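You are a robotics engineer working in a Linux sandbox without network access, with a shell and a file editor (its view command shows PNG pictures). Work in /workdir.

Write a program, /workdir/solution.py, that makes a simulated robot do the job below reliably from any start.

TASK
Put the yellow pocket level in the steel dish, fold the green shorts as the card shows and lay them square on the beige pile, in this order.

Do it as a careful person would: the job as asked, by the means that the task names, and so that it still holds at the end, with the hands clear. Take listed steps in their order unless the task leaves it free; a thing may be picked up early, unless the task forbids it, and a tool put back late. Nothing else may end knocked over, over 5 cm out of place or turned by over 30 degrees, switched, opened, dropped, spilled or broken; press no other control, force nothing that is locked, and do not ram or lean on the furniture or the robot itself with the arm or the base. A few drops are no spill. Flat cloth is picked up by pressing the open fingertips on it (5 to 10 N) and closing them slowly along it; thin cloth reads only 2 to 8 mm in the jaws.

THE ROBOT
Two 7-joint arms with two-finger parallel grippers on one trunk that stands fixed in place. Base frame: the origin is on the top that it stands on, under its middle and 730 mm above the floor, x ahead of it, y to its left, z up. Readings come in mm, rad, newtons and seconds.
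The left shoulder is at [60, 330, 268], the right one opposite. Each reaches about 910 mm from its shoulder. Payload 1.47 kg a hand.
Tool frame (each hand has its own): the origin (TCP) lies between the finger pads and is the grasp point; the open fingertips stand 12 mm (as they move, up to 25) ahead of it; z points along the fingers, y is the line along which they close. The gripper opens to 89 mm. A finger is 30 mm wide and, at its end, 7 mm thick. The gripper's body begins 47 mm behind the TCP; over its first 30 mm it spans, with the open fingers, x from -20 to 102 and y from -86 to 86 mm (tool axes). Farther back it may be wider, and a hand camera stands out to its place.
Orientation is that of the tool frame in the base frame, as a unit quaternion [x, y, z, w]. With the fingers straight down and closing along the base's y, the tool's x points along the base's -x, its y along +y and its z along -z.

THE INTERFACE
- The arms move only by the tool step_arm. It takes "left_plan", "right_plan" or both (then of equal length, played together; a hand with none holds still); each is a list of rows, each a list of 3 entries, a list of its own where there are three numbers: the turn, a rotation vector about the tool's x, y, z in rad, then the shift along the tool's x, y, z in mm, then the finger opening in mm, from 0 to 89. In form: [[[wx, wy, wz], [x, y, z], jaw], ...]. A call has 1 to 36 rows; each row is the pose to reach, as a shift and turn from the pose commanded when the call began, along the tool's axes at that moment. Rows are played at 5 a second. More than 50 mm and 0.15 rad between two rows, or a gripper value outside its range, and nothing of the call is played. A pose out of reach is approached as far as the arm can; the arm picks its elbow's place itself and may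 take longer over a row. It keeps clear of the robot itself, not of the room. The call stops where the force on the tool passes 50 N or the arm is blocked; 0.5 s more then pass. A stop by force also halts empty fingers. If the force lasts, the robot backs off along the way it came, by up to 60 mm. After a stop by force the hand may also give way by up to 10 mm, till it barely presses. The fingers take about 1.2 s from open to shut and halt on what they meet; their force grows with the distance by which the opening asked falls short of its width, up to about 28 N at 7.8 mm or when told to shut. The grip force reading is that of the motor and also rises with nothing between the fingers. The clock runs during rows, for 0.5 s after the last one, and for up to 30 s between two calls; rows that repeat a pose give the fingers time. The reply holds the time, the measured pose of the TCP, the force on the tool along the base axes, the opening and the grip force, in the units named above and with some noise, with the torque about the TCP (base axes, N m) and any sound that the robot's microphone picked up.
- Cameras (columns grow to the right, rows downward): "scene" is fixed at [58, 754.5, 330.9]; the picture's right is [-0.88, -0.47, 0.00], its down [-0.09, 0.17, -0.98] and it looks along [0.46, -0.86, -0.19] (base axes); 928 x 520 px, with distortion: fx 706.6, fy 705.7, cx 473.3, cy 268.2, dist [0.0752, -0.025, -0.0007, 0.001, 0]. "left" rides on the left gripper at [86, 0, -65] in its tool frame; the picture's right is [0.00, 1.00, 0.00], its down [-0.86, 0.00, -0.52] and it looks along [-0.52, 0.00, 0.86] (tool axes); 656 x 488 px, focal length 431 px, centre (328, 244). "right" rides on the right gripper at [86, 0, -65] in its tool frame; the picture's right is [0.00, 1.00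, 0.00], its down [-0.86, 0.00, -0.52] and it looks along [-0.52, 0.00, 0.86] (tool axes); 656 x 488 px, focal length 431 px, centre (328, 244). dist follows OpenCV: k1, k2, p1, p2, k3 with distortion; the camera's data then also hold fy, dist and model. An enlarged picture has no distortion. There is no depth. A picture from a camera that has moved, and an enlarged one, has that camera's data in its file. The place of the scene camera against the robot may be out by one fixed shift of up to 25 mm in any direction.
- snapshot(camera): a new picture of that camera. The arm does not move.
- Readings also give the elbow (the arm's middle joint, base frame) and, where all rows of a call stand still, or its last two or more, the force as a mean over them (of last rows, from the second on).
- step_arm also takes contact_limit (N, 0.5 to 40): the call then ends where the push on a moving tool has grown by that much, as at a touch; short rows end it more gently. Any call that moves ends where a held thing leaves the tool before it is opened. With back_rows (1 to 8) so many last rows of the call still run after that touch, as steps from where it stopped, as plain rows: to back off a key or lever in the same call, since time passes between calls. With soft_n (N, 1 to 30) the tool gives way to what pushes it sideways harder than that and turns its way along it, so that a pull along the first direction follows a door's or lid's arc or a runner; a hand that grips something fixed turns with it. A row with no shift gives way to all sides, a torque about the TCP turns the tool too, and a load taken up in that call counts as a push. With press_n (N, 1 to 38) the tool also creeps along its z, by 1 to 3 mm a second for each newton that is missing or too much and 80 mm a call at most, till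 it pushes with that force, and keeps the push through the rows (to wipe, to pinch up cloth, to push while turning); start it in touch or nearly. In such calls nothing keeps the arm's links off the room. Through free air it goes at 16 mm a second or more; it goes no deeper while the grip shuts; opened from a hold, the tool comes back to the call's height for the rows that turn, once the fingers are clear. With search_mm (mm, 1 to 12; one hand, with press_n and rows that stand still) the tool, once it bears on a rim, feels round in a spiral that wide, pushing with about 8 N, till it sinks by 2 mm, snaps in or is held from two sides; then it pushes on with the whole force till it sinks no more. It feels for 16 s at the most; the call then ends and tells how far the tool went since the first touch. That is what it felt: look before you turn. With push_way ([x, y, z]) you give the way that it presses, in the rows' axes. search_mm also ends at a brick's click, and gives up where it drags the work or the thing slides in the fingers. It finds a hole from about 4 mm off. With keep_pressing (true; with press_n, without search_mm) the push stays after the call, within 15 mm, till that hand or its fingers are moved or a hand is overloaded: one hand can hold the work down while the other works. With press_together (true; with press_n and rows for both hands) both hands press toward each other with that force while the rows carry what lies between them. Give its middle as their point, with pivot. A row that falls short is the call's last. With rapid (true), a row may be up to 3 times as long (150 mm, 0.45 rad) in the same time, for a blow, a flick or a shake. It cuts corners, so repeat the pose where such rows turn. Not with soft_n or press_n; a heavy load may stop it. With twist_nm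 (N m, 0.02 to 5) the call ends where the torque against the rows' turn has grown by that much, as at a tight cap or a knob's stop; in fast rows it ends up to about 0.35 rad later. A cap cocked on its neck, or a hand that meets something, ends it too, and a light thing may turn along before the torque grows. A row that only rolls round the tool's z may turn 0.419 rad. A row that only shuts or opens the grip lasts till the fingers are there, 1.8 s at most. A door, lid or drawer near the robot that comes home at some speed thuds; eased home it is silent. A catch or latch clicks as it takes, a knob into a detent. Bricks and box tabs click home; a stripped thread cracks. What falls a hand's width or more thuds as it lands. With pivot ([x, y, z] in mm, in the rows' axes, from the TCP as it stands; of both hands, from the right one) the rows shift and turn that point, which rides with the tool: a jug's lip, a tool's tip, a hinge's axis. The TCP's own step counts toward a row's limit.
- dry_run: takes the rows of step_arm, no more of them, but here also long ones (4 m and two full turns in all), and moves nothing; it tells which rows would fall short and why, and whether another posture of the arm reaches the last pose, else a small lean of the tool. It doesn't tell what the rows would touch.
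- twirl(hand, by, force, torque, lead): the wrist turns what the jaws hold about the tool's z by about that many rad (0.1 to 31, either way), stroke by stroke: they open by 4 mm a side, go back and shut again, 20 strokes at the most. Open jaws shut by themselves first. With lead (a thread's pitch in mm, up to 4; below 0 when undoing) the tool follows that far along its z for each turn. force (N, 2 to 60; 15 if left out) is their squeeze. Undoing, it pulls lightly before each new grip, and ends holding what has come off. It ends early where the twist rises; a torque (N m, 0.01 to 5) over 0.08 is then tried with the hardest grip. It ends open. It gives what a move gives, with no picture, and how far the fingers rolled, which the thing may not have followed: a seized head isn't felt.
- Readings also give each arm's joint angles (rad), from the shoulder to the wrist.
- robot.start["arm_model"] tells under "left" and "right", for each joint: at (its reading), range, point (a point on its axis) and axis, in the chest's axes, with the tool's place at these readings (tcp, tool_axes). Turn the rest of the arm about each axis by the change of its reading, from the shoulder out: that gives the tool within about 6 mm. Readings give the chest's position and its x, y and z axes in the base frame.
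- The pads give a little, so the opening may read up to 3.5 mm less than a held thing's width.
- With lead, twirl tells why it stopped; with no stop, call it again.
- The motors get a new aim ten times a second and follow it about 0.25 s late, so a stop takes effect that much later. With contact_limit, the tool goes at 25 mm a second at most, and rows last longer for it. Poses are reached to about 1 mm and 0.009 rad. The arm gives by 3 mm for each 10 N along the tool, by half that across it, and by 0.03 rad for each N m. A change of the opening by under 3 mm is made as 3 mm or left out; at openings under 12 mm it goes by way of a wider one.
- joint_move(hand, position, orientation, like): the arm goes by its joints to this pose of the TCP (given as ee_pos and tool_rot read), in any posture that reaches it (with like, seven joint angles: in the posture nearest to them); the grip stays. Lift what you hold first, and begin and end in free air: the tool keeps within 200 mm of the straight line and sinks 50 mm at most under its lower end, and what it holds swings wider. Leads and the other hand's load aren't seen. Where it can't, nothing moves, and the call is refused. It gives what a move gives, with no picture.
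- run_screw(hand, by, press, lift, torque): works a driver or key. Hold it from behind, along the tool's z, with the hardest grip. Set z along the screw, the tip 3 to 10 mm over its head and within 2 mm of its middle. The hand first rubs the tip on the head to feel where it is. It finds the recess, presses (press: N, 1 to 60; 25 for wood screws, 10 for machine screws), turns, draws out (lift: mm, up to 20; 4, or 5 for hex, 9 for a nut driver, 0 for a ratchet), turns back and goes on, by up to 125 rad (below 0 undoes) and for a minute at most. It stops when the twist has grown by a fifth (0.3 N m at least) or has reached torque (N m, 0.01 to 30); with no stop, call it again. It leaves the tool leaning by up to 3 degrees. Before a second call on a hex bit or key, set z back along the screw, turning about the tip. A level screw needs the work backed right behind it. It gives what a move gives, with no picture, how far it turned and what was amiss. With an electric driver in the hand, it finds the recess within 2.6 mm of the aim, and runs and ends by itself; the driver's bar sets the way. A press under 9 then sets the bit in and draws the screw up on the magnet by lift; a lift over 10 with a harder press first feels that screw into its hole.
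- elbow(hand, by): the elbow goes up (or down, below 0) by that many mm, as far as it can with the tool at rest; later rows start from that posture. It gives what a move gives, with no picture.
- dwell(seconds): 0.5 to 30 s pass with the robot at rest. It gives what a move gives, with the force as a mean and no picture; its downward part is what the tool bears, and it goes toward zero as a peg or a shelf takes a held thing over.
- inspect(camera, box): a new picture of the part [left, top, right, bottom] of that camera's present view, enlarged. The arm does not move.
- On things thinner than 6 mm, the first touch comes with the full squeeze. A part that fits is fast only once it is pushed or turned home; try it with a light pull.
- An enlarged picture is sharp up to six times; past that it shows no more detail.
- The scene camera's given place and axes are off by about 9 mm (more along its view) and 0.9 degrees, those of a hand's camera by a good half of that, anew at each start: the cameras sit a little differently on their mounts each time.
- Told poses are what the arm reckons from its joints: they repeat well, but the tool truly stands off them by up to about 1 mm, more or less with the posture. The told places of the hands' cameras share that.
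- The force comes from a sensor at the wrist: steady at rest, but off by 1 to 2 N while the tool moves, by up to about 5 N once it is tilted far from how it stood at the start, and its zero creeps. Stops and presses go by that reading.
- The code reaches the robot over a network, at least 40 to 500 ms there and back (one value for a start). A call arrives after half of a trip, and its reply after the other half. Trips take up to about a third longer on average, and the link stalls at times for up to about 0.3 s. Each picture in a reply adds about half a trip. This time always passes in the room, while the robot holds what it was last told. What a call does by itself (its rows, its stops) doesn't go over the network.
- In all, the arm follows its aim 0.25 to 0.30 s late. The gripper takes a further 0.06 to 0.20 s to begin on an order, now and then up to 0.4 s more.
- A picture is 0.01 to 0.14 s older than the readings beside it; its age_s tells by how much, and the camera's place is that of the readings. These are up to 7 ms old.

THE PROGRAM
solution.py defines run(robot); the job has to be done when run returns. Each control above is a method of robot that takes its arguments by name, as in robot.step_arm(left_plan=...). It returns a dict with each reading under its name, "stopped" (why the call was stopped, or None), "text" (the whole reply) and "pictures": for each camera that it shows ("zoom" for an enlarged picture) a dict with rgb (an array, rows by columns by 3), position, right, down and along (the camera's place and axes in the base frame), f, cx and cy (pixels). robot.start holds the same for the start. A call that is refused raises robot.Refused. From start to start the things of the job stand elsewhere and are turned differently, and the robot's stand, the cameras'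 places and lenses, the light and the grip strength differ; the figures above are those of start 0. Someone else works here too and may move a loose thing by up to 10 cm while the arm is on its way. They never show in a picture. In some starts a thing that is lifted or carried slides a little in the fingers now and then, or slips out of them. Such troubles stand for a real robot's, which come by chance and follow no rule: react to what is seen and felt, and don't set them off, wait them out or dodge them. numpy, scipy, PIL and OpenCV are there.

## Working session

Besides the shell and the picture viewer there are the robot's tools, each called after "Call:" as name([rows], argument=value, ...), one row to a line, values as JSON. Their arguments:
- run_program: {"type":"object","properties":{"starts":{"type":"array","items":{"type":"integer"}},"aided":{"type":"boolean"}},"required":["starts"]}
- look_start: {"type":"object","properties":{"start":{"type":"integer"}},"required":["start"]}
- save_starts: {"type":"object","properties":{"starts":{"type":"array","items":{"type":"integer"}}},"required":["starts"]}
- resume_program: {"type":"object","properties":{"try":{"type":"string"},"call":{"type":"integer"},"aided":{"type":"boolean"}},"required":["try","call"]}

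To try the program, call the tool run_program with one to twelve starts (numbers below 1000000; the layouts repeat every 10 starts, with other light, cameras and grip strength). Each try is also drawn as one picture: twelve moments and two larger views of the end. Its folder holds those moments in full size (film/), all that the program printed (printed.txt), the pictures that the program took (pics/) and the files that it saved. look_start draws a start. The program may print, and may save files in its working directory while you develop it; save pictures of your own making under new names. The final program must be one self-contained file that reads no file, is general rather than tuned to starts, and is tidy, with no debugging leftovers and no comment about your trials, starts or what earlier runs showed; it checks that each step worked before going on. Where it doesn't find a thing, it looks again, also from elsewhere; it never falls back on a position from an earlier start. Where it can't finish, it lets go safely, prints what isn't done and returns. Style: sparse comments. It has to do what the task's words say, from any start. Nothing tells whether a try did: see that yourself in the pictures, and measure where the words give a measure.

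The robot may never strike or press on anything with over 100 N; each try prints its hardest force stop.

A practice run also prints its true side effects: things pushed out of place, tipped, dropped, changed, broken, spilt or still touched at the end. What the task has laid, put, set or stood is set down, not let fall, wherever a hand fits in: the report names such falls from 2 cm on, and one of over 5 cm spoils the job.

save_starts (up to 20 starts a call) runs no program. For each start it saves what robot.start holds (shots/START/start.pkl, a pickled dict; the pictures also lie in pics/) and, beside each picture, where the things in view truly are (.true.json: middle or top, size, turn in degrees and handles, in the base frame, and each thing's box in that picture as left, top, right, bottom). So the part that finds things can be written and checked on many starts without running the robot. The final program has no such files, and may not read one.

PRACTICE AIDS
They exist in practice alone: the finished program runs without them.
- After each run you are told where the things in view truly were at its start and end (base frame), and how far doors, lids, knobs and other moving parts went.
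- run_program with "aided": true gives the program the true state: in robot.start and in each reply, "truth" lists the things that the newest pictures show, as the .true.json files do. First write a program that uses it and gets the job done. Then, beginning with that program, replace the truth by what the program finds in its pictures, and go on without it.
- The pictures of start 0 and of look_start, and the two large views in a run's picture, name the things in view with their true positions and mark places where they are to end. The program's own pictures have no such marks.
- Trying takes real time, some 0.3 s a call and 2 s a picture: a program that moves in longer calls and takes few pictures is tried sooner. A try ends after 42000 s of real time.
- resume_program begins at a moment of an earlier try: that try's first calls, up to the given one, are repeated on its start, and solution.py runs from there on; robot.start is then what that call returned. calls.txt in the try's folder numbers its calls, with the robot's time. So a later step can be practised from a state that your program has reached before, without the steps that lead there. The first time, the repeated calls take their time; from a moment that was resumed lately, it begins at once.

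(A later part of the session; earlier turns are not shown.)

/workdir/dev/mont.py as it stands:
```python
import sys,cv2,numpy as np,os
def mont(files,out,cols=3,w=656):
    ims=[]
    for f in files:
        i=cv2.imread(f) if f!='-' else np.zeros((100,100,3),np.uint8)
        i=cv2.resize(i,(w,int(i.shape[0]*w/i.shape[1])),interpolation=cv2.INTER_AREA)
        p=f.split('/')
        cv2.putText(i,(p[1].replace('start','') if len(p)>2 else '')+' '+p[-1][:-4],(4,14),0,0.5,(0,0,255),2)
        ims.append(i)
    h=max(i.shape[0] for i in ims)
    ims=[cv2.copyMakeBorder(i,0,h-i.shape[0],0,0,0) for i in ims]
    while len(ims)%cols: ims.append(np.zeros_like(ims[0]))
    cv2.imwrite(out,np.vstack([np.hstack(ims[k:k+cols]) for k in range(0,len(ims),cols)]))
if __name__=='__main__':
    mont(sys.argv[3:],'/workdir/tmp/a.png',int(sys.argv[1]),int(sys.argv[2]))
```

Call:
run_program(starts=[200,201,202,203,204,205,206,207,208,209,214,216], aided=true)

```text
start 200: the program ran to its end; ended at 409 s after 216 calls; force stops 0; side effects: none; picture: runs/041_start200/film.png
truly, at the start (base frame, mm): yellow pocket level middle [279.0, -401.0, 16.0], turned 145.0 degrees; steel dish top [407.0, -601.0, 4.0], turned -113.0 degrees; green work shorts middle [326.0, -117.0, 27.0], its own corners (two of the hem, then the upper outer ends) [[300.0, -87.0, 1.0], [252.0, -182.0, 1.0], [446.0, -187.0, 2.0], [377.0, -58.0, 1.0]], the middle of its top edge [436.0, -36.0, 1.0], 24% lying open; folding card middle [612.0, 145.0, 130.0], turned -95.0 degrees; folded beige shorts middle [345.0, 255.0, 24.0], turned -95.0 degrees; folded beige shorts middle [325.0, 249.0, 8.0], turned -97.0 degrees
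truly, at the end (base frame, mm): yellow pocket level middle [411.0, -608.0, 20.0], turned 155.0 degrees; steel dish top [407.0, -601.0, 4.0], turned -113.0 degrees; green work shorts middle [424.0, -186.0, 13.0], its own corners (two of the hem, then the upper outer ends) [[645.0, -471.0, 10.0], [142.0, -111.0, 3.0], [412.0, 50.0, 30.0], [309.0, -209.0, 17.0]], the middle of its top edge [390.0, -64.0, 9.0], 53% lying open; steel dish middle [407.0, -601.0, 10.0], turned -113.0 degrees
Setback with the shorts: once more
Not done: enough

start 201: the program ran to its end; ended at 414 s after 228 calls; force stops 0; side effects: none; picture: runs/041_start201/film.png
truly, at the start (base frame, mm): yellow pocket level middle [373.0, -72.0, 16.0], turned -42.0 degrees; steel dish top [140.0, -160.0, 4.0], turned -80.0 degrees; green work shorts middle [303.0, 218.0, 27.0], its own corners (two of the hem, then the upper outer ends) [[271.0, 243.0, 1.0], [242.0, 140.0, 1.0], [433.0, 172.0, 2.0], [341.0, 286.0, 1.0]], the middle of its top edge [395.0, 318.0, 1.0], 24% lying open; folding card middle [542.0, 535.0, 130.0], turned -85.0 degrees; steel dish middle [140.0, -160.0, 10.0], turned -80.0 degrees
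truly, at the end (base frame, mm): yellow pocket level middle [147.0, -163.0, 20.0], turned 10.0 degrees; steel dish top [140.0, -160.0, 4.0], turned -80.0 degrees; green work shorts middle [536.0, -5.0, 20.0], its own corners (two of the hem, then the upper outer ends) [[629.0, -336.0, 1.0], [580.0, 152.0, 43.0], [545.0, 191.0, 3.0], [433.0, -18.0, 1.0]], the middle of its top edge [490.0, 91.0, 1.0], 43% lying open; folding card middle [542.0, 535.0, 130.0], turned -85.0 degrees
Setback with the shorts: the cloth slipped out of the fingers
Not done: enough

start 202: the program ran to its end; ended at 472 s after 228 calls; force stops 0; side effects: none; picture: runs/041_start202/film.png
truly, at the start (base frame, mm): yellow pocket level middle [344.0, -123.0, 16.0], turned -94.0 degrees; steel dish top [266.0, -310.0, 4.0], turned -64.0 degrees; green work shorts middle [338.0, 153.0, 27.0], its own corners (two of the hem, then the upper outer ends) [[308.0, 180.0, 1.0], [273.0, 79.0, 1.0], [465.0, 99.0, 2.0], [381.0, 219.0, 1.0]], the middle of its top edge [436.0, 248.0, 1.0], 24% lying open; steel dish middle [266.0, -310.0, 10.0], turned -64.0 degrees; folding card middle [626.0, 422.0, 130.0], turned -94.0 degrees; folded beige shorts middle [326.0, 499.0, 24.0], turned -104.0 degrees
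truly, at the end (base frame, mm): yellow pocket level middle [267.0, -313.0, 20.0], turned -140.0 degrees; steel dish top [266.0, -310.0, 4.0], turned -64.0 degrees; green work shorts middle [247.0, 4.0, 15.0], its own corners (two of the hem, then the upper outer ends) [[157.0, -155.0, 60.0], [149.0, 174.0, 4.0], [448.0, 146.0, 9.0], [304.0, -157.0, 4.0]], the middle of its top edge [426.0, -38.0, 2.0], 43% lying open; steel dish middle [266.0, -310.0, 10.0], turned -64.0 degrees
Setback with the shorts: the shorts don't lie neatly on the pile
Not done: enough

start 203: the program ran to its end; ended at 498 s after 232 calls; force stops 0; side effects: none; picture: runs/041_start203/film.png
truly, at the start (base frame, mm): yellow pocket level middle [227.0, -83.0, 16.0], turned 154.0 degrees; steel dish top [318.0, -234.0, 4.0], turned -178.0 degrees; green work shorts middle [294.0, 156.0, 27.0], its own corners (two of the hem, then the upper outer ends) [[269.0, 187.0, 1.0], [220.0, 92.0, 1.0], [413.0, 85.0, 2.0], [346.0, 215.0, 1.0]], the middle of its top edge [405.0, 236.0, 1.0], 24% lying open; steel dish middle [318.0, -234.0, 10.0], turned -178.0 degrees; folded beige shorts middle [355.0, 509.0, 24.0], turned -98.0 degrees; folding card middle [622.0, 508.0, 130.0], turned -87.0 degrees; folded beige shorts middle [337.0, 506.0, 8.0], turned -100.0 degrees
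truly, at the end (base frame, mm): yellow pocket level middle [320.0, -241.0, 20.0], turned -90.0 degrees; steel dish top [318.0, -234.0, 4.0], turned -178.0 degrees; green work shorts middle [282.0, 59.0, 14.0], its own corners (two of the hem, then the upper outer ends) [[249.0, -188.0, 1.0], [170.0, 228.0, 8.0], [466.0, 235.0, 20.0], [345.0, -73.0, 10.0]], the middle of its top edge [475.0, 43.0, 15.0], 44% lying open; steel dish middle [318.0, -234.0, 10.0], turned -178.0 degrees
Setback with the shorts: the shorts don't lie neatly on the pile
Not done: enough

start 204: the program ran to its end; ended at 514 s after 226 calls; force stops 0; side effects: none; picture: runs/041_start204/film.png
truly, at the start (base frame, mm): yellow pocket level middle [241.0, -124.0, 16.0], turned 55.0 degrees; steel dish top [386.0, -208.0, 4.0], turned -106.0 degrees; green work shorts middle [293.0, 217.0, 27.0], its own corners (two of the hem, then the upper outer ends) [[263.0, 243.0, 1.0], [228.0, 143.0, 1.0], [420.0, 162.0, 2.0], [336.0, 282.0, 1.0]], the middle of its top edge [391.0, 311.0, 1.0], 24% lying open; steel dish middle [386.0, -208.0, 10.0], turned -106.0 degrees
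truly, at the end (base frame, mm): yellow pocket level middle [390.0, -213.0, 20.0], turned -15.0 degrees; steel dish top [386.0, -208.0, 4.0], turned -106.0 degrees; green work shorts middle [548.0, 0.0, 14.0], its own corners (two of the hem, then the upper outer ends) [[508.0, -212.0, 2.0], [309.0, -16.0, 17.0], [592.0, 222.0, 16.0], [570.0, 202.0, 21.0]], the middle of its top edge [483.0, 115.0, 6.0], 41% lying open; steel dish middle [386.0, -208.0, 10.0], turned -106.0 degrees
Setback with the shorts: the shorts don't lie neatly on the pile
Not done: enough

start 205: the program ran to its end; ended at 439 s after 230 calls; force stops 0; side effects: none; picture: runs/041_start205/film.png
truly, at the start (base frame, mm): yellow pocket level middle [417.0, -161.0, 16.0], turned 72.0 degrees; steel dish top [186.0, -99.0, 4.0], turned 114.0 degrees; green work shorts middle [339.0, 148.0, 27.0], its own corners (two of the hem, then the upper outer ends) [[314.0, 179.0, 1.0], [264.0, 85.0, 1.0], [458.0, 76.0, 2.0], [392.0, 206.0, 1.0]], the middle of its top edge [451.0, 227.0, 1.0], 24% lying open; steel dish middle [186.0, -99.0, 10.0], turned 114.0 degrees; folding card middle [645.0, 479.0, 130.0], turned -91.0 degrees
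truly, at the end (base frame, mm): yellow pocket level middle [197.0, -105.0, 20.0], turned 25.0 degrees; steel dish top [186.0, -99.0, 4.0], turned 114.0 degrees; green work shorts middle [276.0, 23.0, 20.0], its own corners (two of the hem, then the upper outer ends) [[125.0, -196.0, 9.0], [143.0, 132.0, 2.0], [469.0, 171.0, 9.0], [400.0, -164.0, 24.0]], the middle of its top edge [483.0, -7.0, 3.0], 51% lying open
Setback with the shorts: the shorts don't lie neatly on the pile
Not done: enough

start 206: the program ran to its end; ended at 450 s after 235 calls; force stops 0; side effects: none; picture: runs/041_start206/film.png
truly, at the start (base frame, mm): yellow pocket level middle [276.0, -66.0, 16.0], turned -144.0 degrees; steel dish top [323.0, -267.0, 4.0], turned -109.0 degrees; green work shorts middle [302.0, 158.0, 27.0], its own corners (two of the hem, then the upper outer ends) [[271.0, 183.0, 1.0], [240.0, 81.0, 1.0], [432.0, 109.0, 2.0], [342.0, 224.0, 1.0]], the middle of its top edge [396.0, 256.0, 1.0], 24% lying open; steel dish middle [323.0, -267.0, 10.0], turned -109.0 degrees
truly, at the end (base frame, mm): yellow pocket level middle [337.0, -280.0, 20.0], turned 161.0 degrees; steel dish top [323.0, -267.0, 4.0], turned -109.0 degrees; green work shorts middle [331.0, 10.0, 11.0], its own corners (two of the hem, then the upper outer ends) [[152.0, -243.0, 2.0], [228.0, 240.0, 8.0], [524.0, 214.0, 13.0], [542.0, -150.0, 7.0]], the middle of its top edge [554.0, 27.0, 3.0], 64% lying open; steel dish middle [323.0, -267.0, 10.0], turned -109.0 degrees
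Setback with the shorts: once more
Not done: enough

start 207: the program ran to its end; ended at 447 s after 250 calls; force stops 0; side effects: none; picture: runs/041_start207/film.png
truly, at the start (base frame, mm): yellow pocket level middle [198.0, -185.0, 16.0], turned -168.0 degrees; steel dish top [330.0, -230.0, 4.0], turned -153.0 degrees; green work shorts middle [361.0, 179.0, 27.0], its own corners (two of the hem, then the upper outer ends) [[331.0, 205.0, 1.0], [298.0, 104.0, 1.0], [490.0, 127.0, 2.0], [403.0, 245.0, 1.0]], the middle of its top edge [457.0, 275.0, 1.0], 24% lying open; steel dish middle [330.0, -230.0, 10.0], turned -153.0 degrees
truly, at the end (base frame, mm): yellow pocket level middle [336.0, -247.0, 20.0], turned 120.0 degrees; steel dish top [330.0, -230.0, 4.0], turned -153.0 degrees; green work shorts middle [264.0, 19.0, 15.0], its own corners (two of the hem, then the upper outer ends) [[544.0, -23.0, 2.0], [158.0, 303.0, 25.0], [183.0, -86.0, 10.0], [231.0, -111.0, 1.0]], the middle of its top edge [126.0, -134.0, 15.0], 53% lying open; steel dish middle [330.0, -230.0, 10.0], turned -153.0 degrees
Setback with the shorts: once more
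Setback with the shorts: the cloth slipped out of the fingers
Not done: enough

start 208: the program ran to its end; ended at 459 s after 243 calls; force stops 0; side effects: none; picture: runs/041_start208/film.png
truly, at the start (base frame, mm): yellow pocket level middle [147.0, -170.0, 16.0], turned -135.0 degrees; steel dish top [400.0, -306.0, 4.0], turned -91.0 degrees; green work shorts middle [338.0, -16.0, 27.0], its own corners (two of the hem, then the upper outer ends) [[306.0, 8.0, 1.0], [281.0, -96.0, 1.0], [470.0, -57.0, 2.0], [374.0, 53.0, 1.0]], the middle of its top edge [426.0, 88.0, 1.0], 24% lying open; steel dish middle [400.0, -306.0, 10.0], turned -91.0 degrees; folding card middle [620.0, 200.0, 130.0], turned -90.0 degrees; folded beige shorts middle [369.0, 318.0, 24.0], turned -90.0 degrees; folded beige shorts middle [350.0, 305.0, 8.0], turned -93.0 degrees
truly, at the end (base frame, mm): yellow pocket level middle [408.0, -292.0, 13.0], turned 180.0 degrees; steel dish top [400.0, -306.0, 4.0], turned -91.0 degrees; green work shorts middle [427.0, -68.0, 16.0], its own corners (two of the hem, then the upper outer ends) [[582.0, -205.0, 31.0], [463.0, 254.0, 34.0], [170.0, 9.0, 3.0], [364.0, -257.0, 36.0]], the middle of its top edge [262.0, -154.0, 12.0], 56% lying open; folding card middle [621.0, 200.0, 130.0], turned -90.0 degrees; folded beige shorts middle [369.0, 319.0, 24.0], turned -90.0 degrees; folded beige shorts middle [350.0, 305.0, 8.0], turned -93.0 degrees
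Setback with the shorts: the shorts don't lie neatly on the pile
Setback with the shorts: the cloth slipped out of the fingers
Setback with the shorts: the corner is no longer there
Not done: enough

start 209: the program ran to its end; ended at 451 s after 228 calls; force stops 0; side effects: none; picture: runs/041_start209/film.png
truly, at the start (base frame, mm): yellow pocket level middle [61.0, -172.0, 16.0], turned 145.0 degrees; steel dish top [313.0, -265.0, 4.0], turned -80.0 degrees; green work shorts middle [316.0, 119.0, 27.0], its own corners (two of the hem, then the upper outer ends) [[280.0, 135.0, 1.0], [277.0, 29.0, 1.0], [454.0, 106.0, 2.0], [337.0, 194.0, 1.0]], the middle of its top edge [381.0, 239.0, 1.0], 24% lying open; steel dish middle [313.0, -265.0, 10.0], turned -80.0 degrees; folding card middle [616.0, 419.0, 130.0], turned -86.0 degrees
truly, at the end (base frame, mm): yellow pocket level middle [323.0, -273.0, 20.0], turned 6.0 degrees; steel dish top [315.0, -269.0, 4.0], turned -83.0 degrees; green work shorts middle [241.0, 2.0, 12.0], its own corners (two of the hem, then the upper outer ends) [[218.0, -261.0, 12.0], [58.0, 105.0, 12.0], [353.0, 235.0, 15.0], [476.0, -101.0, 13.0]], the middle of its top edge [433.0, 65.0, 7.0], 57% lying open; steel dish middle [315.0, -269.0, 10.0], turned -83.0 degrees
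Setback with the shorts: once more
Not done: enough

start 214: the program ran to its end; ended at 434 s after 237 calls; force stops 0; side effects: none; picture: runs/041_start214/film.png
truly, at the start (base frame, mm): yellow pocket level middle [241.0, -124.0, 16.0], turned 55.0 degrees; steel dish top [386.0, -208.0, 4.0], turned -106.0 degrees; green work shorts middle [293.0, 217.0, 27.0], its own corners (two of the hem, then the upper outer ends) [[263.0, 243.0, 1.0], [228.0, 143.0, 1.0], [420.0, 162.0, 2.0], [336.0, 282.0, 1.0]], the middle of its top edge [391.0, 311.0, 1.0], 24% lying open; steel dish middle [386.0, -208.0, 10.0], turned -106.0 degrees
truly, at the end (base frame, mm): yellow pocket level middle [395.0, -187.0, 13.0], turned -7.0 degrees; steel dish top [386.0, -208.0, 4.0], turned -106.0 degrees; green work shorts middle [250.0, 132.0, 19.0], its own corners (two of the hem, then the upper outer ends) [[418.0, 250.0, 1.0], [99.0, -34.0, 6.0], [174.0, 153.0, 8.0], [243.0, 310.0, 10.0]], the middle of its top edge [157.0, 259.0, 2.0], 38% lying open
Setback with the shorts: the legs don't lie on each other
Setback with the shorts: the corner is no longer there
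Not done: enough

start 216: the program ran to its end; ended at 512 s after 269 calls; force stops 0; side effects: none; picture: runs/041_start216/film.png
truly, at the start (base frame, mm): yellow pocket level middle [276.0, -66.0, 16.0], turned -144.0 degrees; steel dish top [323.0, -267.0, 4.0], turned -109.0 degrees; green work shorts middle [302.0, 158.0, 27.0], its own corners (two of the hem, then the upper outer ends) [[271.0, 183.0, 1.0], [240.0, 81.0, 1.0], [432.0, 109.0, 2.0], [342.0, 224.0, 1.0]], the middle of its top edge [396.0, 256.0, 1.0], 24% lying open; steel dish middle [323.0, -267.0, 10.0], turned -109.0 degrees
truly, at the end (base frame, mm): yellow pocket level middle [340.0, -277.0, 20.0], turned 160.0 degrees; steel dish top [323.0, -267.0, 4.0], turned -109.0 degrees; green work shorts middle [336.0, 34.0, 13.0], its own corners (two of the hem, then the upper outer ends) [[142.0, 202.0, 7.0], [163.0, -242.0, 12.0], [510.0, -134.0, 2.0], [555.0, 200.0, 8.0]], the middle of its top edge [538.0, 23.0, 8.0], 60% lying open; steel dish middle [323.0, -267.0, 10.0], turned -109.0 degrees
Setback with the shorts: the cloth slipped out of the fingers
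Setback with the shorts: a grip is too near the wall
Setback with the shorts: the legs don't lie on each other
Not done: enough
```

```bash
cd /workdir; ls runs | tail -14; for d in runs/041_*; do echo "#### $d"; grep -E "^==|TROUBLE|PASSED|proud|slant|leg on leg|END|!!|nipped" $d/log.txt | cut -c1-150 | awk '/^==/{printf "%s(%s,%s) ", $2,$3,$4; next}{print "\n   " $0}'; echo; done | grep -v "^$" | cut -c1-260
```

```text
039_start194
039_start196
041_start200
041_start201
041_start202
041_start203
041_start204
041_start205
041_start206
041_start207
041_start208
041_start209
041_start214
041_start216
#### runs/041_start200
k01A(t=60.6,real=179) k02T(t=93.9,real=1202) k03B(t=123.3,real=2070) k04H(t=159.2,real=3456) k05C(t=205.0,real=4621) k06D(t=263.2,real=5759) 
   leg on leg (626,-208,-51.2) length 478 width 264 area 112647 [-184.1   -1.4 -245.9   -1.4 -263.9   -2.3 -271.    -2.7]
      slant 26 drawn 7 [-245.5  -26. ] [-271.5 -213.9]
k07F(t=303.8,real=6734) 
      proud [  7.6 -11.9  -5.6   0.5] size [  2.  -11.4] turn 2.0 miss 5.4
k08F(t=329.4,real=7136) 
      proud [  7.9 -10.2  -4.9   2.4] size [ 3.  -7.8] turn 2.4 miss 4.4
   PASSED
   TROUBLE once more
k09A(t=331.8,real=7143) 
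      nipped 15 t=342.1 real=7287 | l [462, 264, 72] g2.4 F[-1.3, 0.6, 1.2]
      nipped 10 t=352.8 real=7659 | l [462, 264, 67] g3.5 F[-0.9, 0.4, 0.4]
k10T(t=370.0,real=8055) k11B(t=404.6,real=9032) 
   END enough
#### runs/041_start201
      !! stopped in row 1 (right hand): the force on the tool changed by as much as was asked; the commanded pose now lies on the row's line, as far alon
      !! stopped in row 1 (right hand): the force on the tool changed by as much as was asked; the commanded pose now lies on the row's line, as far alon
k01A(t=57.4,real=173) k02T(t=87.8,real=1032) k03B(t=121.8,real=2103) k04T(t=136.2,real=2994) k05B(t=166.2,real=3745) k06H(t=172.7,real=3810) k07C(t=209.4,real=4522) 
      !! stopped in row 4 (right hand): the held thing left the tool; the commanded pose is now the measured one
   TROUBLE the cloth slipped out of the fingers
k08A(t=265.1,real=5340) k09T(t=289.8,real=5795) k10B(t=325.3,real=6766) k11T(t=339.8,real=7153) k12B(t=366.8,real=7923) k13T(t=381.8,real=8278) k14B(t=410.1,real=9095) 
   END enough
#### runs/041_start202
      !! stopped in row 1 (right hand): the force on the tool changed by as much as was asked; the commanded pose now lies on the row's line, as far alon
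      !! stopped in row 1 (right hand): the force on the tool changed by as much as was asked; the commanded pose now lies on the row's line, as far alon
k01A(t=97.7,real=318) k02T(t=127.9,real=1047) k03B(t=167.5,real=2297) k04H(t=204.1,real=3450) k05C(t=248.0,real=4275) k06D(t=310.6,real=5144) 
   leg on leg (626,119,-17.6) length 478 width 269 area 116257 [-190.    -2.6 -246.9   -0.1 -269.3   -1.5 -278.8   -4.8]
      slant 26 drawn 14 [-245.5  -26. ] [-271.5 -219.3]
      !! refused jump right [ 300. -440.  400.]
k07F(t=358.7,real=6218) 
      proud [ 15.2 -27.1 -17.5  -6.7] size [ -2.3 -33.7] turn -1.2 miss 10.6
   TROUBLE the shorts don't lie neatly on the pile
k08A(t=362.0,real=6226) 
      nipped 15 t=380.6 real=6608 | l [414, 463, 71] g7.6 F[-0.8, 1.0, 0.8]
k09T(t=399.9,real=7046) k10B(t=432.2,real=7857) k11H(t=469.7,real=8803) 
   END enough
#### runs/041_start203
      !! stopped in row 1 (right hand): the force on the tool changed by as much as was asked; the commanded pose now lies on the row's line, as far alon
      !! stopped in row 1 (right hand): the force on the tool changed by as much as was asked; the commanded pose now lies on the row's line, as far alon
k01A(t=75.3,real=222) k02T(t=106.0,real=947) k03B(t=137.6,real=1851) k04H(t=178.4,real=3283) k05C(t=221.5,real=4039) k06D(t=295.1,real=5050) 
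   leg on leg (616,194,-10.7) length 486 width 269 area 117797 [-186.5   -1.6 -240.9    0.8 -269.1   -3.4 -287.4   -5.6]
      slant 25 drawn 9 [-245.9  -26. ] [-271.1 -219.1]
k07F(t=342.9,real=6048) 
      proud [ 15.9 -20.5 -13.2   1.7] size [  2.7 -18.8] turn -1.3 miss 7.4
k08F(t=373.6,real=6571) 
      proud [ 17.6 -21.2 -14.7  -1. ] size [  2.9 -22.2] turn -0.7 miss 6.3
   TROUBLE the shorts don't lie neatly on the pile
k09A(t=376.9,real=6578) 
      nipped 15 t=404.6 real=7093 | l [449, 489, 72] g9.6 F[0.0, -0.4, 0.2]
k10T(t=423.7,real=7503) k11B(t=456.3,real=8335) k12H(t=496.5,real=9175) 
   END enough
#### runs/041_start204
      !! stopped in row 1 (right hand): the force on the tool changed by as much as was asked; the commanded pose now lies on the row's line, as far alon
k01A(t=76.7,real=224) k02T(t=106.7,real=965) k03B(t=139.3,real=2000) k04H(t=177.6,real=3367) k05C(t=228.4,real=4370) k06D(t=302.2,real=5296) 
   leg on leg (612,206,-7.3) length 496 width 256 area 115045 [-196.    -1.6 -238.7    2.2 -255.8   -2.1 -263.6   12.4]
      slant 26 drawn 172 [-245.5  -26. ] [-271.5 -205.8]
k07F(t=357.3,real=6736) 
      proud [ 18.8   7.6 -14.6  -3.4] size [4.2 4.2] turn -2.7 miss 4.3
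k08F(t=390.1,real=7246) 
      proud [ 21.    8.7 -14.8  -3.4] size [6.2 5.3] turn -2.6 miss 4.1
   TROUBLE the shorts don't lie neatly on the pile
k09A(t=394.3,real=7257) 
      nipped 15 t=437.2 real=8340 | l [298, 618, 72] g0.0 F[0.1, -0.1, 1.0]
      nipped 10 t=450.2 real=8854 | l [298, 619, 68] g3.8 F[-0.8, -0.5, 4.8]
k10T(t=470.3,real=9206) k11B(t=509.4,real=10079) 
   END enough
#### runs/041_start205
      !! stopped in row 1 (right hand): the force on the tool changed by as much as was asked; the commanded pose now lies on the row's line, as far alon
      !! stopped in row 1 (right hand): the force on the tool changed by as much as was asked; the commanded pose now lies on the row's line, as far alon
k01A(t=66.4,real=193) k02T(t=94.7,real=897) k03B(t=125.0,real=1927) k04H(t=158.0,real=3241) k05C(t=201.3,real=4151) k06D(t=281.9,real=5205) 
   leg on leg (605,181,-7.9) length 463 width 259 area 110258 [-188.7    0.5 -239.4    0.5 -259.4   -2.3 -271.1   -3.6]
      slant 26 drawn 51 [-245.5  -26. ] [-271.5 -209.4]
k07F(t=326.8,real=6226) 
      proud [ 20.1 -28.7 -23.7   2.8] size [ -3.6 -25.9] turn -4.8 miss 12.1
   TROUBLE the shorts don't lie neatly on the pile
k08A(t=330.2,real=6234) 
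      nipped 15 t=352.7 real=6787 | l [446, 545, 72] g6.0 F[-0.6, -0.1, 0.7]
k09T(t=371.2,real=7258) k10B(t=400.2,real=8039) k11H(t=437.6,real=8966) 
   END enough
#### runs/041_start206
k01A(t=60.4,real=167) k02T(t=87.2,real=827) k03B(t=114.5,real=1646) k04H(t=146.1,real=2881) k05C(t=189.4,real=3721) k06D(t=244.3,real=4552) 
   leg on leg (610,193,-11.3) length 471 width 271 area 114918 [-188.8    0.6 -243.     0.5 -271.    -2.6 -288.    -2.7]
      slant 12 drawn 194 [-252.6  -26. ] [-264.4 -221. ]
k07F(t=289.7,real=5640) 
      proud [ 4.4 13.1  0.8  0.3] size [ 5.2 13.4] turn -0.6 miss 6.0
k08F(t=316.1,real=6013) 
      proud [ 7.9 13.3  1.2 -1.8] size [ 9.1 11.6] turn -1.8 miss 5.4
   PASSED
   TROUBLE once more
k09A(t=318.5,real=6019) 
      nipped 15 t=358.2 real=7137 | l [295, 564, 72] g2.1 F[-0.2, 0.5, 0.8]
      nipped 10 t=370.6 real=7574 | l [295, 564, 67] g3.1 F[-0.4, 0.4, 0.9]
k10T(t=388.4,real=7999) k11B(t=418.6,real=8851) k12H(t=448.5,real=9317) 
   END enough
#### runs/041_start207
      !! stopped in row 1 (right hand): the force on the tool changed by as much as was asked; the commanded pose now lies on the row's line, as far alon
k01A(t=61.3,real=182) k02T(t=87.5,real=866) k03B(t=116.3,real=1680) k04H(t=149.0,real=2885) k05C(t=187.8,real=3685) k06D(t=250.4,real=4676) 
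   leg on leg (610,204,-9.6) length 489 width 273 area 121562 [-197.7    0.3 -251.6    0.  -273.1   -0.5 -288.1   -3.1]
      slant 23 drawn 31 [-246.9  -26. ] [-270.1 -223.1]
k07F(t=290.8,real=5494) 
      proud [  6.4 -15.3  -8.1   0.6] size [ -1.7 -14.7] turn 1.1 miss 5.3
k08F(t=318.8,real=5890) 
      proud [  6.  -15.2  -7.5  -0.4] size [ -1.5 -15.6] turn 1.2 miss 4.7
   PASSED
   TROUBLE once more
k09A(t=321.2,real=5896) 
      nipped 15 t=332.6 real=6028 | l [420, 492, 72] g7.9 F[-0.9, 0.3, 0.1]
      !! stopped in row 12 (left hand): the held thing left the tool; the commanded pose is now the measured one
   TROUBLE the cloth slipped out of the fingers
k10A(t=345.9,real=6227) k11T(t=377.3,real=6911) k12B(t=410.2,real=7750) k13H(t=445.5,real=8537) 
   END enough
#### runs/041_start208
      !! stopped in row 1 (right hand): the force on the tool changed by as much as was asked; the commanded pose now lies on the row's line, as far alon
      !! stopped in row 1 (right hand): the force on the tool changed by as much as was asked; the commanded pose now lies on the row's line, as far alon
k01A(t=68.0,real=210) k02T(t=93.4,real=881) k03B(t=124.0,real=1871) k04H(t=160.2,real=3267) k05C(t=201.3,real=4226) k06D(t=261.7,real=5425) 
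   leg on leg (629,-210,-51.8) length 475 width 272 area 117430 [-195.6   -1.4 -253.1    0.4 -271.5   -3.3 -289.2  -10.5]
      slant 24 drawn 7 [-246.6  -26. ] [-270.4 -221.5]
k07F(t=301.8,real=6320) 
      proud [ 5.6  3.6 15.3  7.8] size [20.9 11.5] turn 4.1 miss 3.9
k08F(t=330.3,real=6849) 
      proud [ 6.3  4.8 18.2  8.7] size [24.5 13.4] turn 4.0 miss 3.7
   TROUBLE the shorts don't lie neatly on the pile
k09A(t=332.9,real=6856) 
      nipped 15 t=343.9 real=6966 | l [500, 356, 72] g0.0 F[0.0, -0.2, 0.1]
      nipped 10 t=350.4 real=7171 | l [500, 356, 66] g0.0 F[0.0, -0.1, -0.1]
      nipped 5 t=357.0 real=7397 | l [501, 356, 62] g0.0 F[-0.2, 0.1, 1.5]
      nipped 0 t=368.1 real=7827 | l [502, 356, 62] g6.3 F[-3.1, -0.3, 9.8]
      !! stopped in row 13 (left hand): the held thing left the tool; the commanded pose is now the measured one
   TROUBLE the cloth slipped out of the fingers
k10A(t=381.0,real=8049) 
   TROUBLE the corner is no longer there
k11A(t=389.4,real=8074) k12T(t=424.1,real=8866) k13B(t=454.9,real=9392) 
   END enough
#### runs/041_start209
      !! stopped in row 1 (right hand): the force on the tool changed by as much as was asked; the commanded pose now lies on the row's line, as far alon
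k01A(t=70.7,real=223) k02T(t=99.0,real=934) k03B(t=130.3,real=1913) k04H(t=163.7,real=3158) k05C(t=210.2,real=4050) k06D(t=268.2,real=4853) 
   leg on leg (630,116,-20.6) length 478 width 278 area 122050 [-197.2   -1.6 -253.5    1.7 -277.8   -6.2 -300.8  -10.8]
      slant 16 drawn 26 [-250.7  -26. ] [-266.3 -227.8]
k07F(t=312.3,real=5864) 
      proud [ 14.5   3.2 -13.6  -1.3] size [0.9 1.9] turn -0.4 miss 6.3
k08F(t=342.1,real=6281) 
      proud [ 14.6   3.4 -13.   -0.8] size [1.6 2.6] turn -0.5 miss 6.1
   PASSED
   TROUBLE once more
k09A(t=345.1,real=6288) 
      nipped 15 t=363.7 real=6686 | l [406, 499, 71] g5.1 F[-0.2, -0.4, 0.5]
k10T(t=382.8,real=7121) k11B(t=415.1,real=7939) k12H(t=449.3,real=8771) 
   END enough
#### runs/041_start214
      !! stopped in row 1 (right hand): the force on the tool changed by as much as was asked; the commanded pose now lies on the row's line, as far alon
k01A(t=61.6,real=190) k02T(t=88.2,real=915) k03B(t=116.0,real=1839) k04H(t=152.4,real=3285) k05C(t=195.7,real=4216) k06D(t=247.6,real=5002) 
   leg on leg (605,202,-6.5) length 470 width 232 area 103912 [-160.3   -0.9 -208.     0.  -231.9   -1.2 -255.1   22.4]
   TROUBLE the legs don't lie on each other
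k07A(t=249.7,real=5009) k08T(t=274.9,real=5520) 
   TROUBLE the corner is no longer there
k09A(t=298.4,real=5943) k10C(t=341.8,real=6855) k11T(t=367.2,real=7335) k12B(t=399.4,real=8206) k13H(t=433.0,real=9006) 
   END enough
#### runs/041_start216
k01A(t=61.1,real=191) k02T(t=87.3,real=824) 
      !! stopped in row 4 (left hand): the held thing left the tool; the commanded pose is now the measured one
   TROUBLE the cloth slipped out of the fingers
k03A(t=117.7,real=1492) k04C(t=160.3,real=2967) k05C(t=199.8,real=3778) 
   TROUBLE a grip is too near the wall
k06A(t=202.1,real=3786) k07T(t=233.4,real=4493) k08B(t=264.1,real=5229) k09H(t=296.8,real=5850) k10C(t=341.4,real=6682) k11D(t=407.6,real=7434) 
   leg on leg (582,203,-3.8) length 500 width 239 area 113658 [-192.2   -4.3 -249.6    1.8 -238.9    2.9 -234.7   42.5]
   TROUBLE the legs don't lie on each other
k12A(t=409.8,real=7440) k13T(t=438.9,real=8051) k14B(t=475.3,real=8998) k15H(t=511.1,real=9536) 
   END enough
```

```bash
cd /workdir; python3 tmp/fm.py 041
```

```text
200 left edge -0.3° y-4 | waist +0.3° x253 | fold -4.2° x-18 | box [ -22.9 -302.1] [254.7   1.8] minrect [276.5 300.2] -1.7
202 left edge -2.0° y-8 | waist -3.3° x242 | fold -7.3° x-23 | box [ -33.4 -274.3] [245.8   2.1] minrect [270.7 276.2] -3.3
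203 left edge -12.3° y-16 | waist -9.1° x242 | fold -15.7° x-35 | box [ -56.2 -297.9] [251.2   4.8] minrect [272.2 287. ] -11.6Traceback (most recent call last):
  File "/workdir/tmp/fm.py", line 20, in <module>
    le=line((l[:,1]>-45)&(l[:,0]>50)&(l[:,0]<210),0); wa=line((l[:,0]>225)&(l[:,1]<-40)&(l[:,1]>-150),1); fo=line((l[:,0]<25)&(l[:,1]<-50)&(l[:,1]>-230),1)
                                                         ~~~~^^^^^^^^^^^^^^^^^^^^^^^^^^^^^^^^^^^^^^^^^^^
  File "/workdir/tmp/fm.py", line 19, in line
    p=l[sel]; s,c=np.polyfit(p[:,k],p[:,1-k],1); return np.degrees(np.arctan(s)),np.polyval([s,c],p[:,k].mean())
                  ~~~~~~~~~~^^^^^^^^^^^^^^^^^^^
    raise TypeError("expected non-empty vector for x")
TypeError: expected non-empty vector for x
```

```bash
cd /workdir; cat tmp/fm.py; ls runs/041_start203/pics | tr '\n' ' '; grep -n "snapshot" runs/041_start203/calls.txt | head -50 | cut -c1-100 | tr '\n' ';'; python3 dev/mont.py 5 380 runs/041_start20{0,2,3,4,5,6,7,8,9}/k07F.png
```

```text
exec(open('/workdir/tmp/p.py').read())
import re,os
log=lambda *a:None
run=sys.argv[1]; tiles=[]
for d in sorted(glob.glob(f'/workdir/runs/{run}_start*')):
    L=open(d+'/log.txt').read()
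    tr=re.findall(r'^track \S+ \S+ \((\S+?),(\S+?),(\S+?)\)',L,re.M)
    if not tr: continue
    pile=Frame([float(tr[0][0]),float(tr[0][1])],float(tr[0][2]))
    sh=re.search(r'calibrate left \[(.*?)\]',L); sh=np.array(sh.group(1).split(),float) if sh else np.zeros(2)
    fs_=[f for f in sorted(glob.glob(d+'/pics/*_left.png')) if abs(json.load(open(f[:-4]+'.json'))['position'][2]-558)<7]
    nF=len(re.findall(r'== k..F',L.split('TROUBLE the shorts don')[0].split('PASSED')[0]))
    if not fs_: continue
    f=fs_[min(nF,len(fs_))-1]; j=json.load(open(f[:-4]+'.json')); j['rgb']=cv2.imread(f)[:,:,::-1].copy(); v=View(j,sh)
    o=shorts_in(v,44)
    if o is None: continue
    l=pile.into(o)
    def line(sel,k):
        p=l[sel]; s,c=np.polyfit(p[:,k],p[:,1-k],1); return np.degrees(np.arctan(s)),np.polyval([s,c],p[:,k].mean())
    le=line((l[:,1]>-45)&(l[:,0]>50)&(l[:,0]<210),0); wa=line((l[:,0]>225)&(l[:,1]<-40)&(l[:,1]>-150),1); fo=line((l[:,0]<25)&(l[:,1]<-50)&(l[:,1]>-230),1)
    c,sz,a=cv2.minAreaRect(np.float32(l)); 
    print(d[-3:],'left edge %+.1f° y%+.0f | waist %+.1f° x%.0f | fold %+.1f° x%.0f'%(*le,-wa[0],wa[1],-fo[0],fo[1]),'| box',l.min(0),l.max(0),'minrect',np.sort(sz),'%.1f'%((a+45)%90-45))
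    im=rect(v,pile.out([130,-150]),pile.yaw,215,1.0,44)
    for P,col in ((FOLDED,(255,80,0)),(np.array([[-11,-309],[267,-309],[267,8],[-11,8]]),(0,0,255))):
        cv2.polylines(im,[(215-(P-[130,-150])[:,::-1]).round().astype(np.int32)],True,col,1)
    cv2.putText(im,d[-3:],(5,20),0,0.7,(0,0,255),2); tiles.append(im)
while len(tiles)%4: tiles.append(tiles[0]*0)
cv2.imwrite('/workdir/tmp/a.png',np.vstack([np.hstack(tiles[i:i+4]) for i in range(0,len(tiles),4)]))
000_left.json 000_left.png 000_right.json 000_right.png 000_scene.json 000_scene.png 006_right.json 006_right.png 010_left.json 010_left.png 012_left.json 012_left.png 015_left.json 015_left.png 017_left.json 017_left.png 021_right.json 021_right.png 024_right.json 024_right.png 026_right.json 026_right.png 032_right.json 032_right.png 046_right.json 046_right.png 050_left.json 050_left.png 057_right.json 057_right.png 068_left.json 068_left.png 073_left.json 073_left.png 081_scene.json 081_scene.png 088_right.json 088_right.png 093_right.json 093_right.png 101_scene.json 101_scene.png 109_left.json 109_left.png 115_right.json 115_right.png 116_left.json 116_left.png 126_scene.json 126_scene.png 134_left.json 134_left.png 151_left.json 151_left.png 162_scene.json 162_scene.png 170_left.json 170_left.png 172_left.json 172_left.png 195_left.json 195_left.png 214_left.json 214_left.png 217_left.json 217_left.png 220_left.json 220_left.png 228_scene.json 228_scene.png 233_right.json 233_right.png 237_right.json 237_right.png 244_scene.json 244_scene.png 250_left.json 250_left.png 254_left.json 254_left.png 263_scene.json 263_scene.png 270_left.json 270_left.png 5:5 10.5 s snapshot;8:8 16.2 s snapshot;10:10 20.8 s snapshot;12:12 24.6 s snapshot;14:14 28.9 s snapshot;17:17 34.5 s snapshot;19:19 39.1 s snapshot;21:21 41.6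 s snapshot;26:26 47.0 s snapshot;37:37 69.4 s snapshot;40:40 75.8 s snapshot;45:45 85.3 s snapshot;53:53 106.4 s snapshot;57:57 110.7 s snapshot;63:63 123.9 s snapshot;69:69 138.0 s snapshot;73:73 142.3 s snapshot;80:80 161.3 s snapshot;87:87 178.8 s snapshot;92:92 186.9 s snapshot;93:93 187.5 s snapshot;101:101 203.1 s snapshot;108:108 221.8 s snapshot;123:123 247.3 s snapshot;132:132 271.3 s snapshot;139:139 288.9 s snapshot;141:141 295.6 s snapshot;161:161 343.3 s snapshot;179:179 373.9 s snapshot;182:182 377.2 s snapshot;184:184 379.4 s snapshot;191:191 408.6 s snapshot;196:196 424.0 s snapshot;200:200 428.8 s snapshot;206:206 441.7 s snapshot;212:212 456.7 s snapshot;216:216 461.9 s snapshot;224:224 479.4 s snapshot;231:231 496.9 s snapshot;
```

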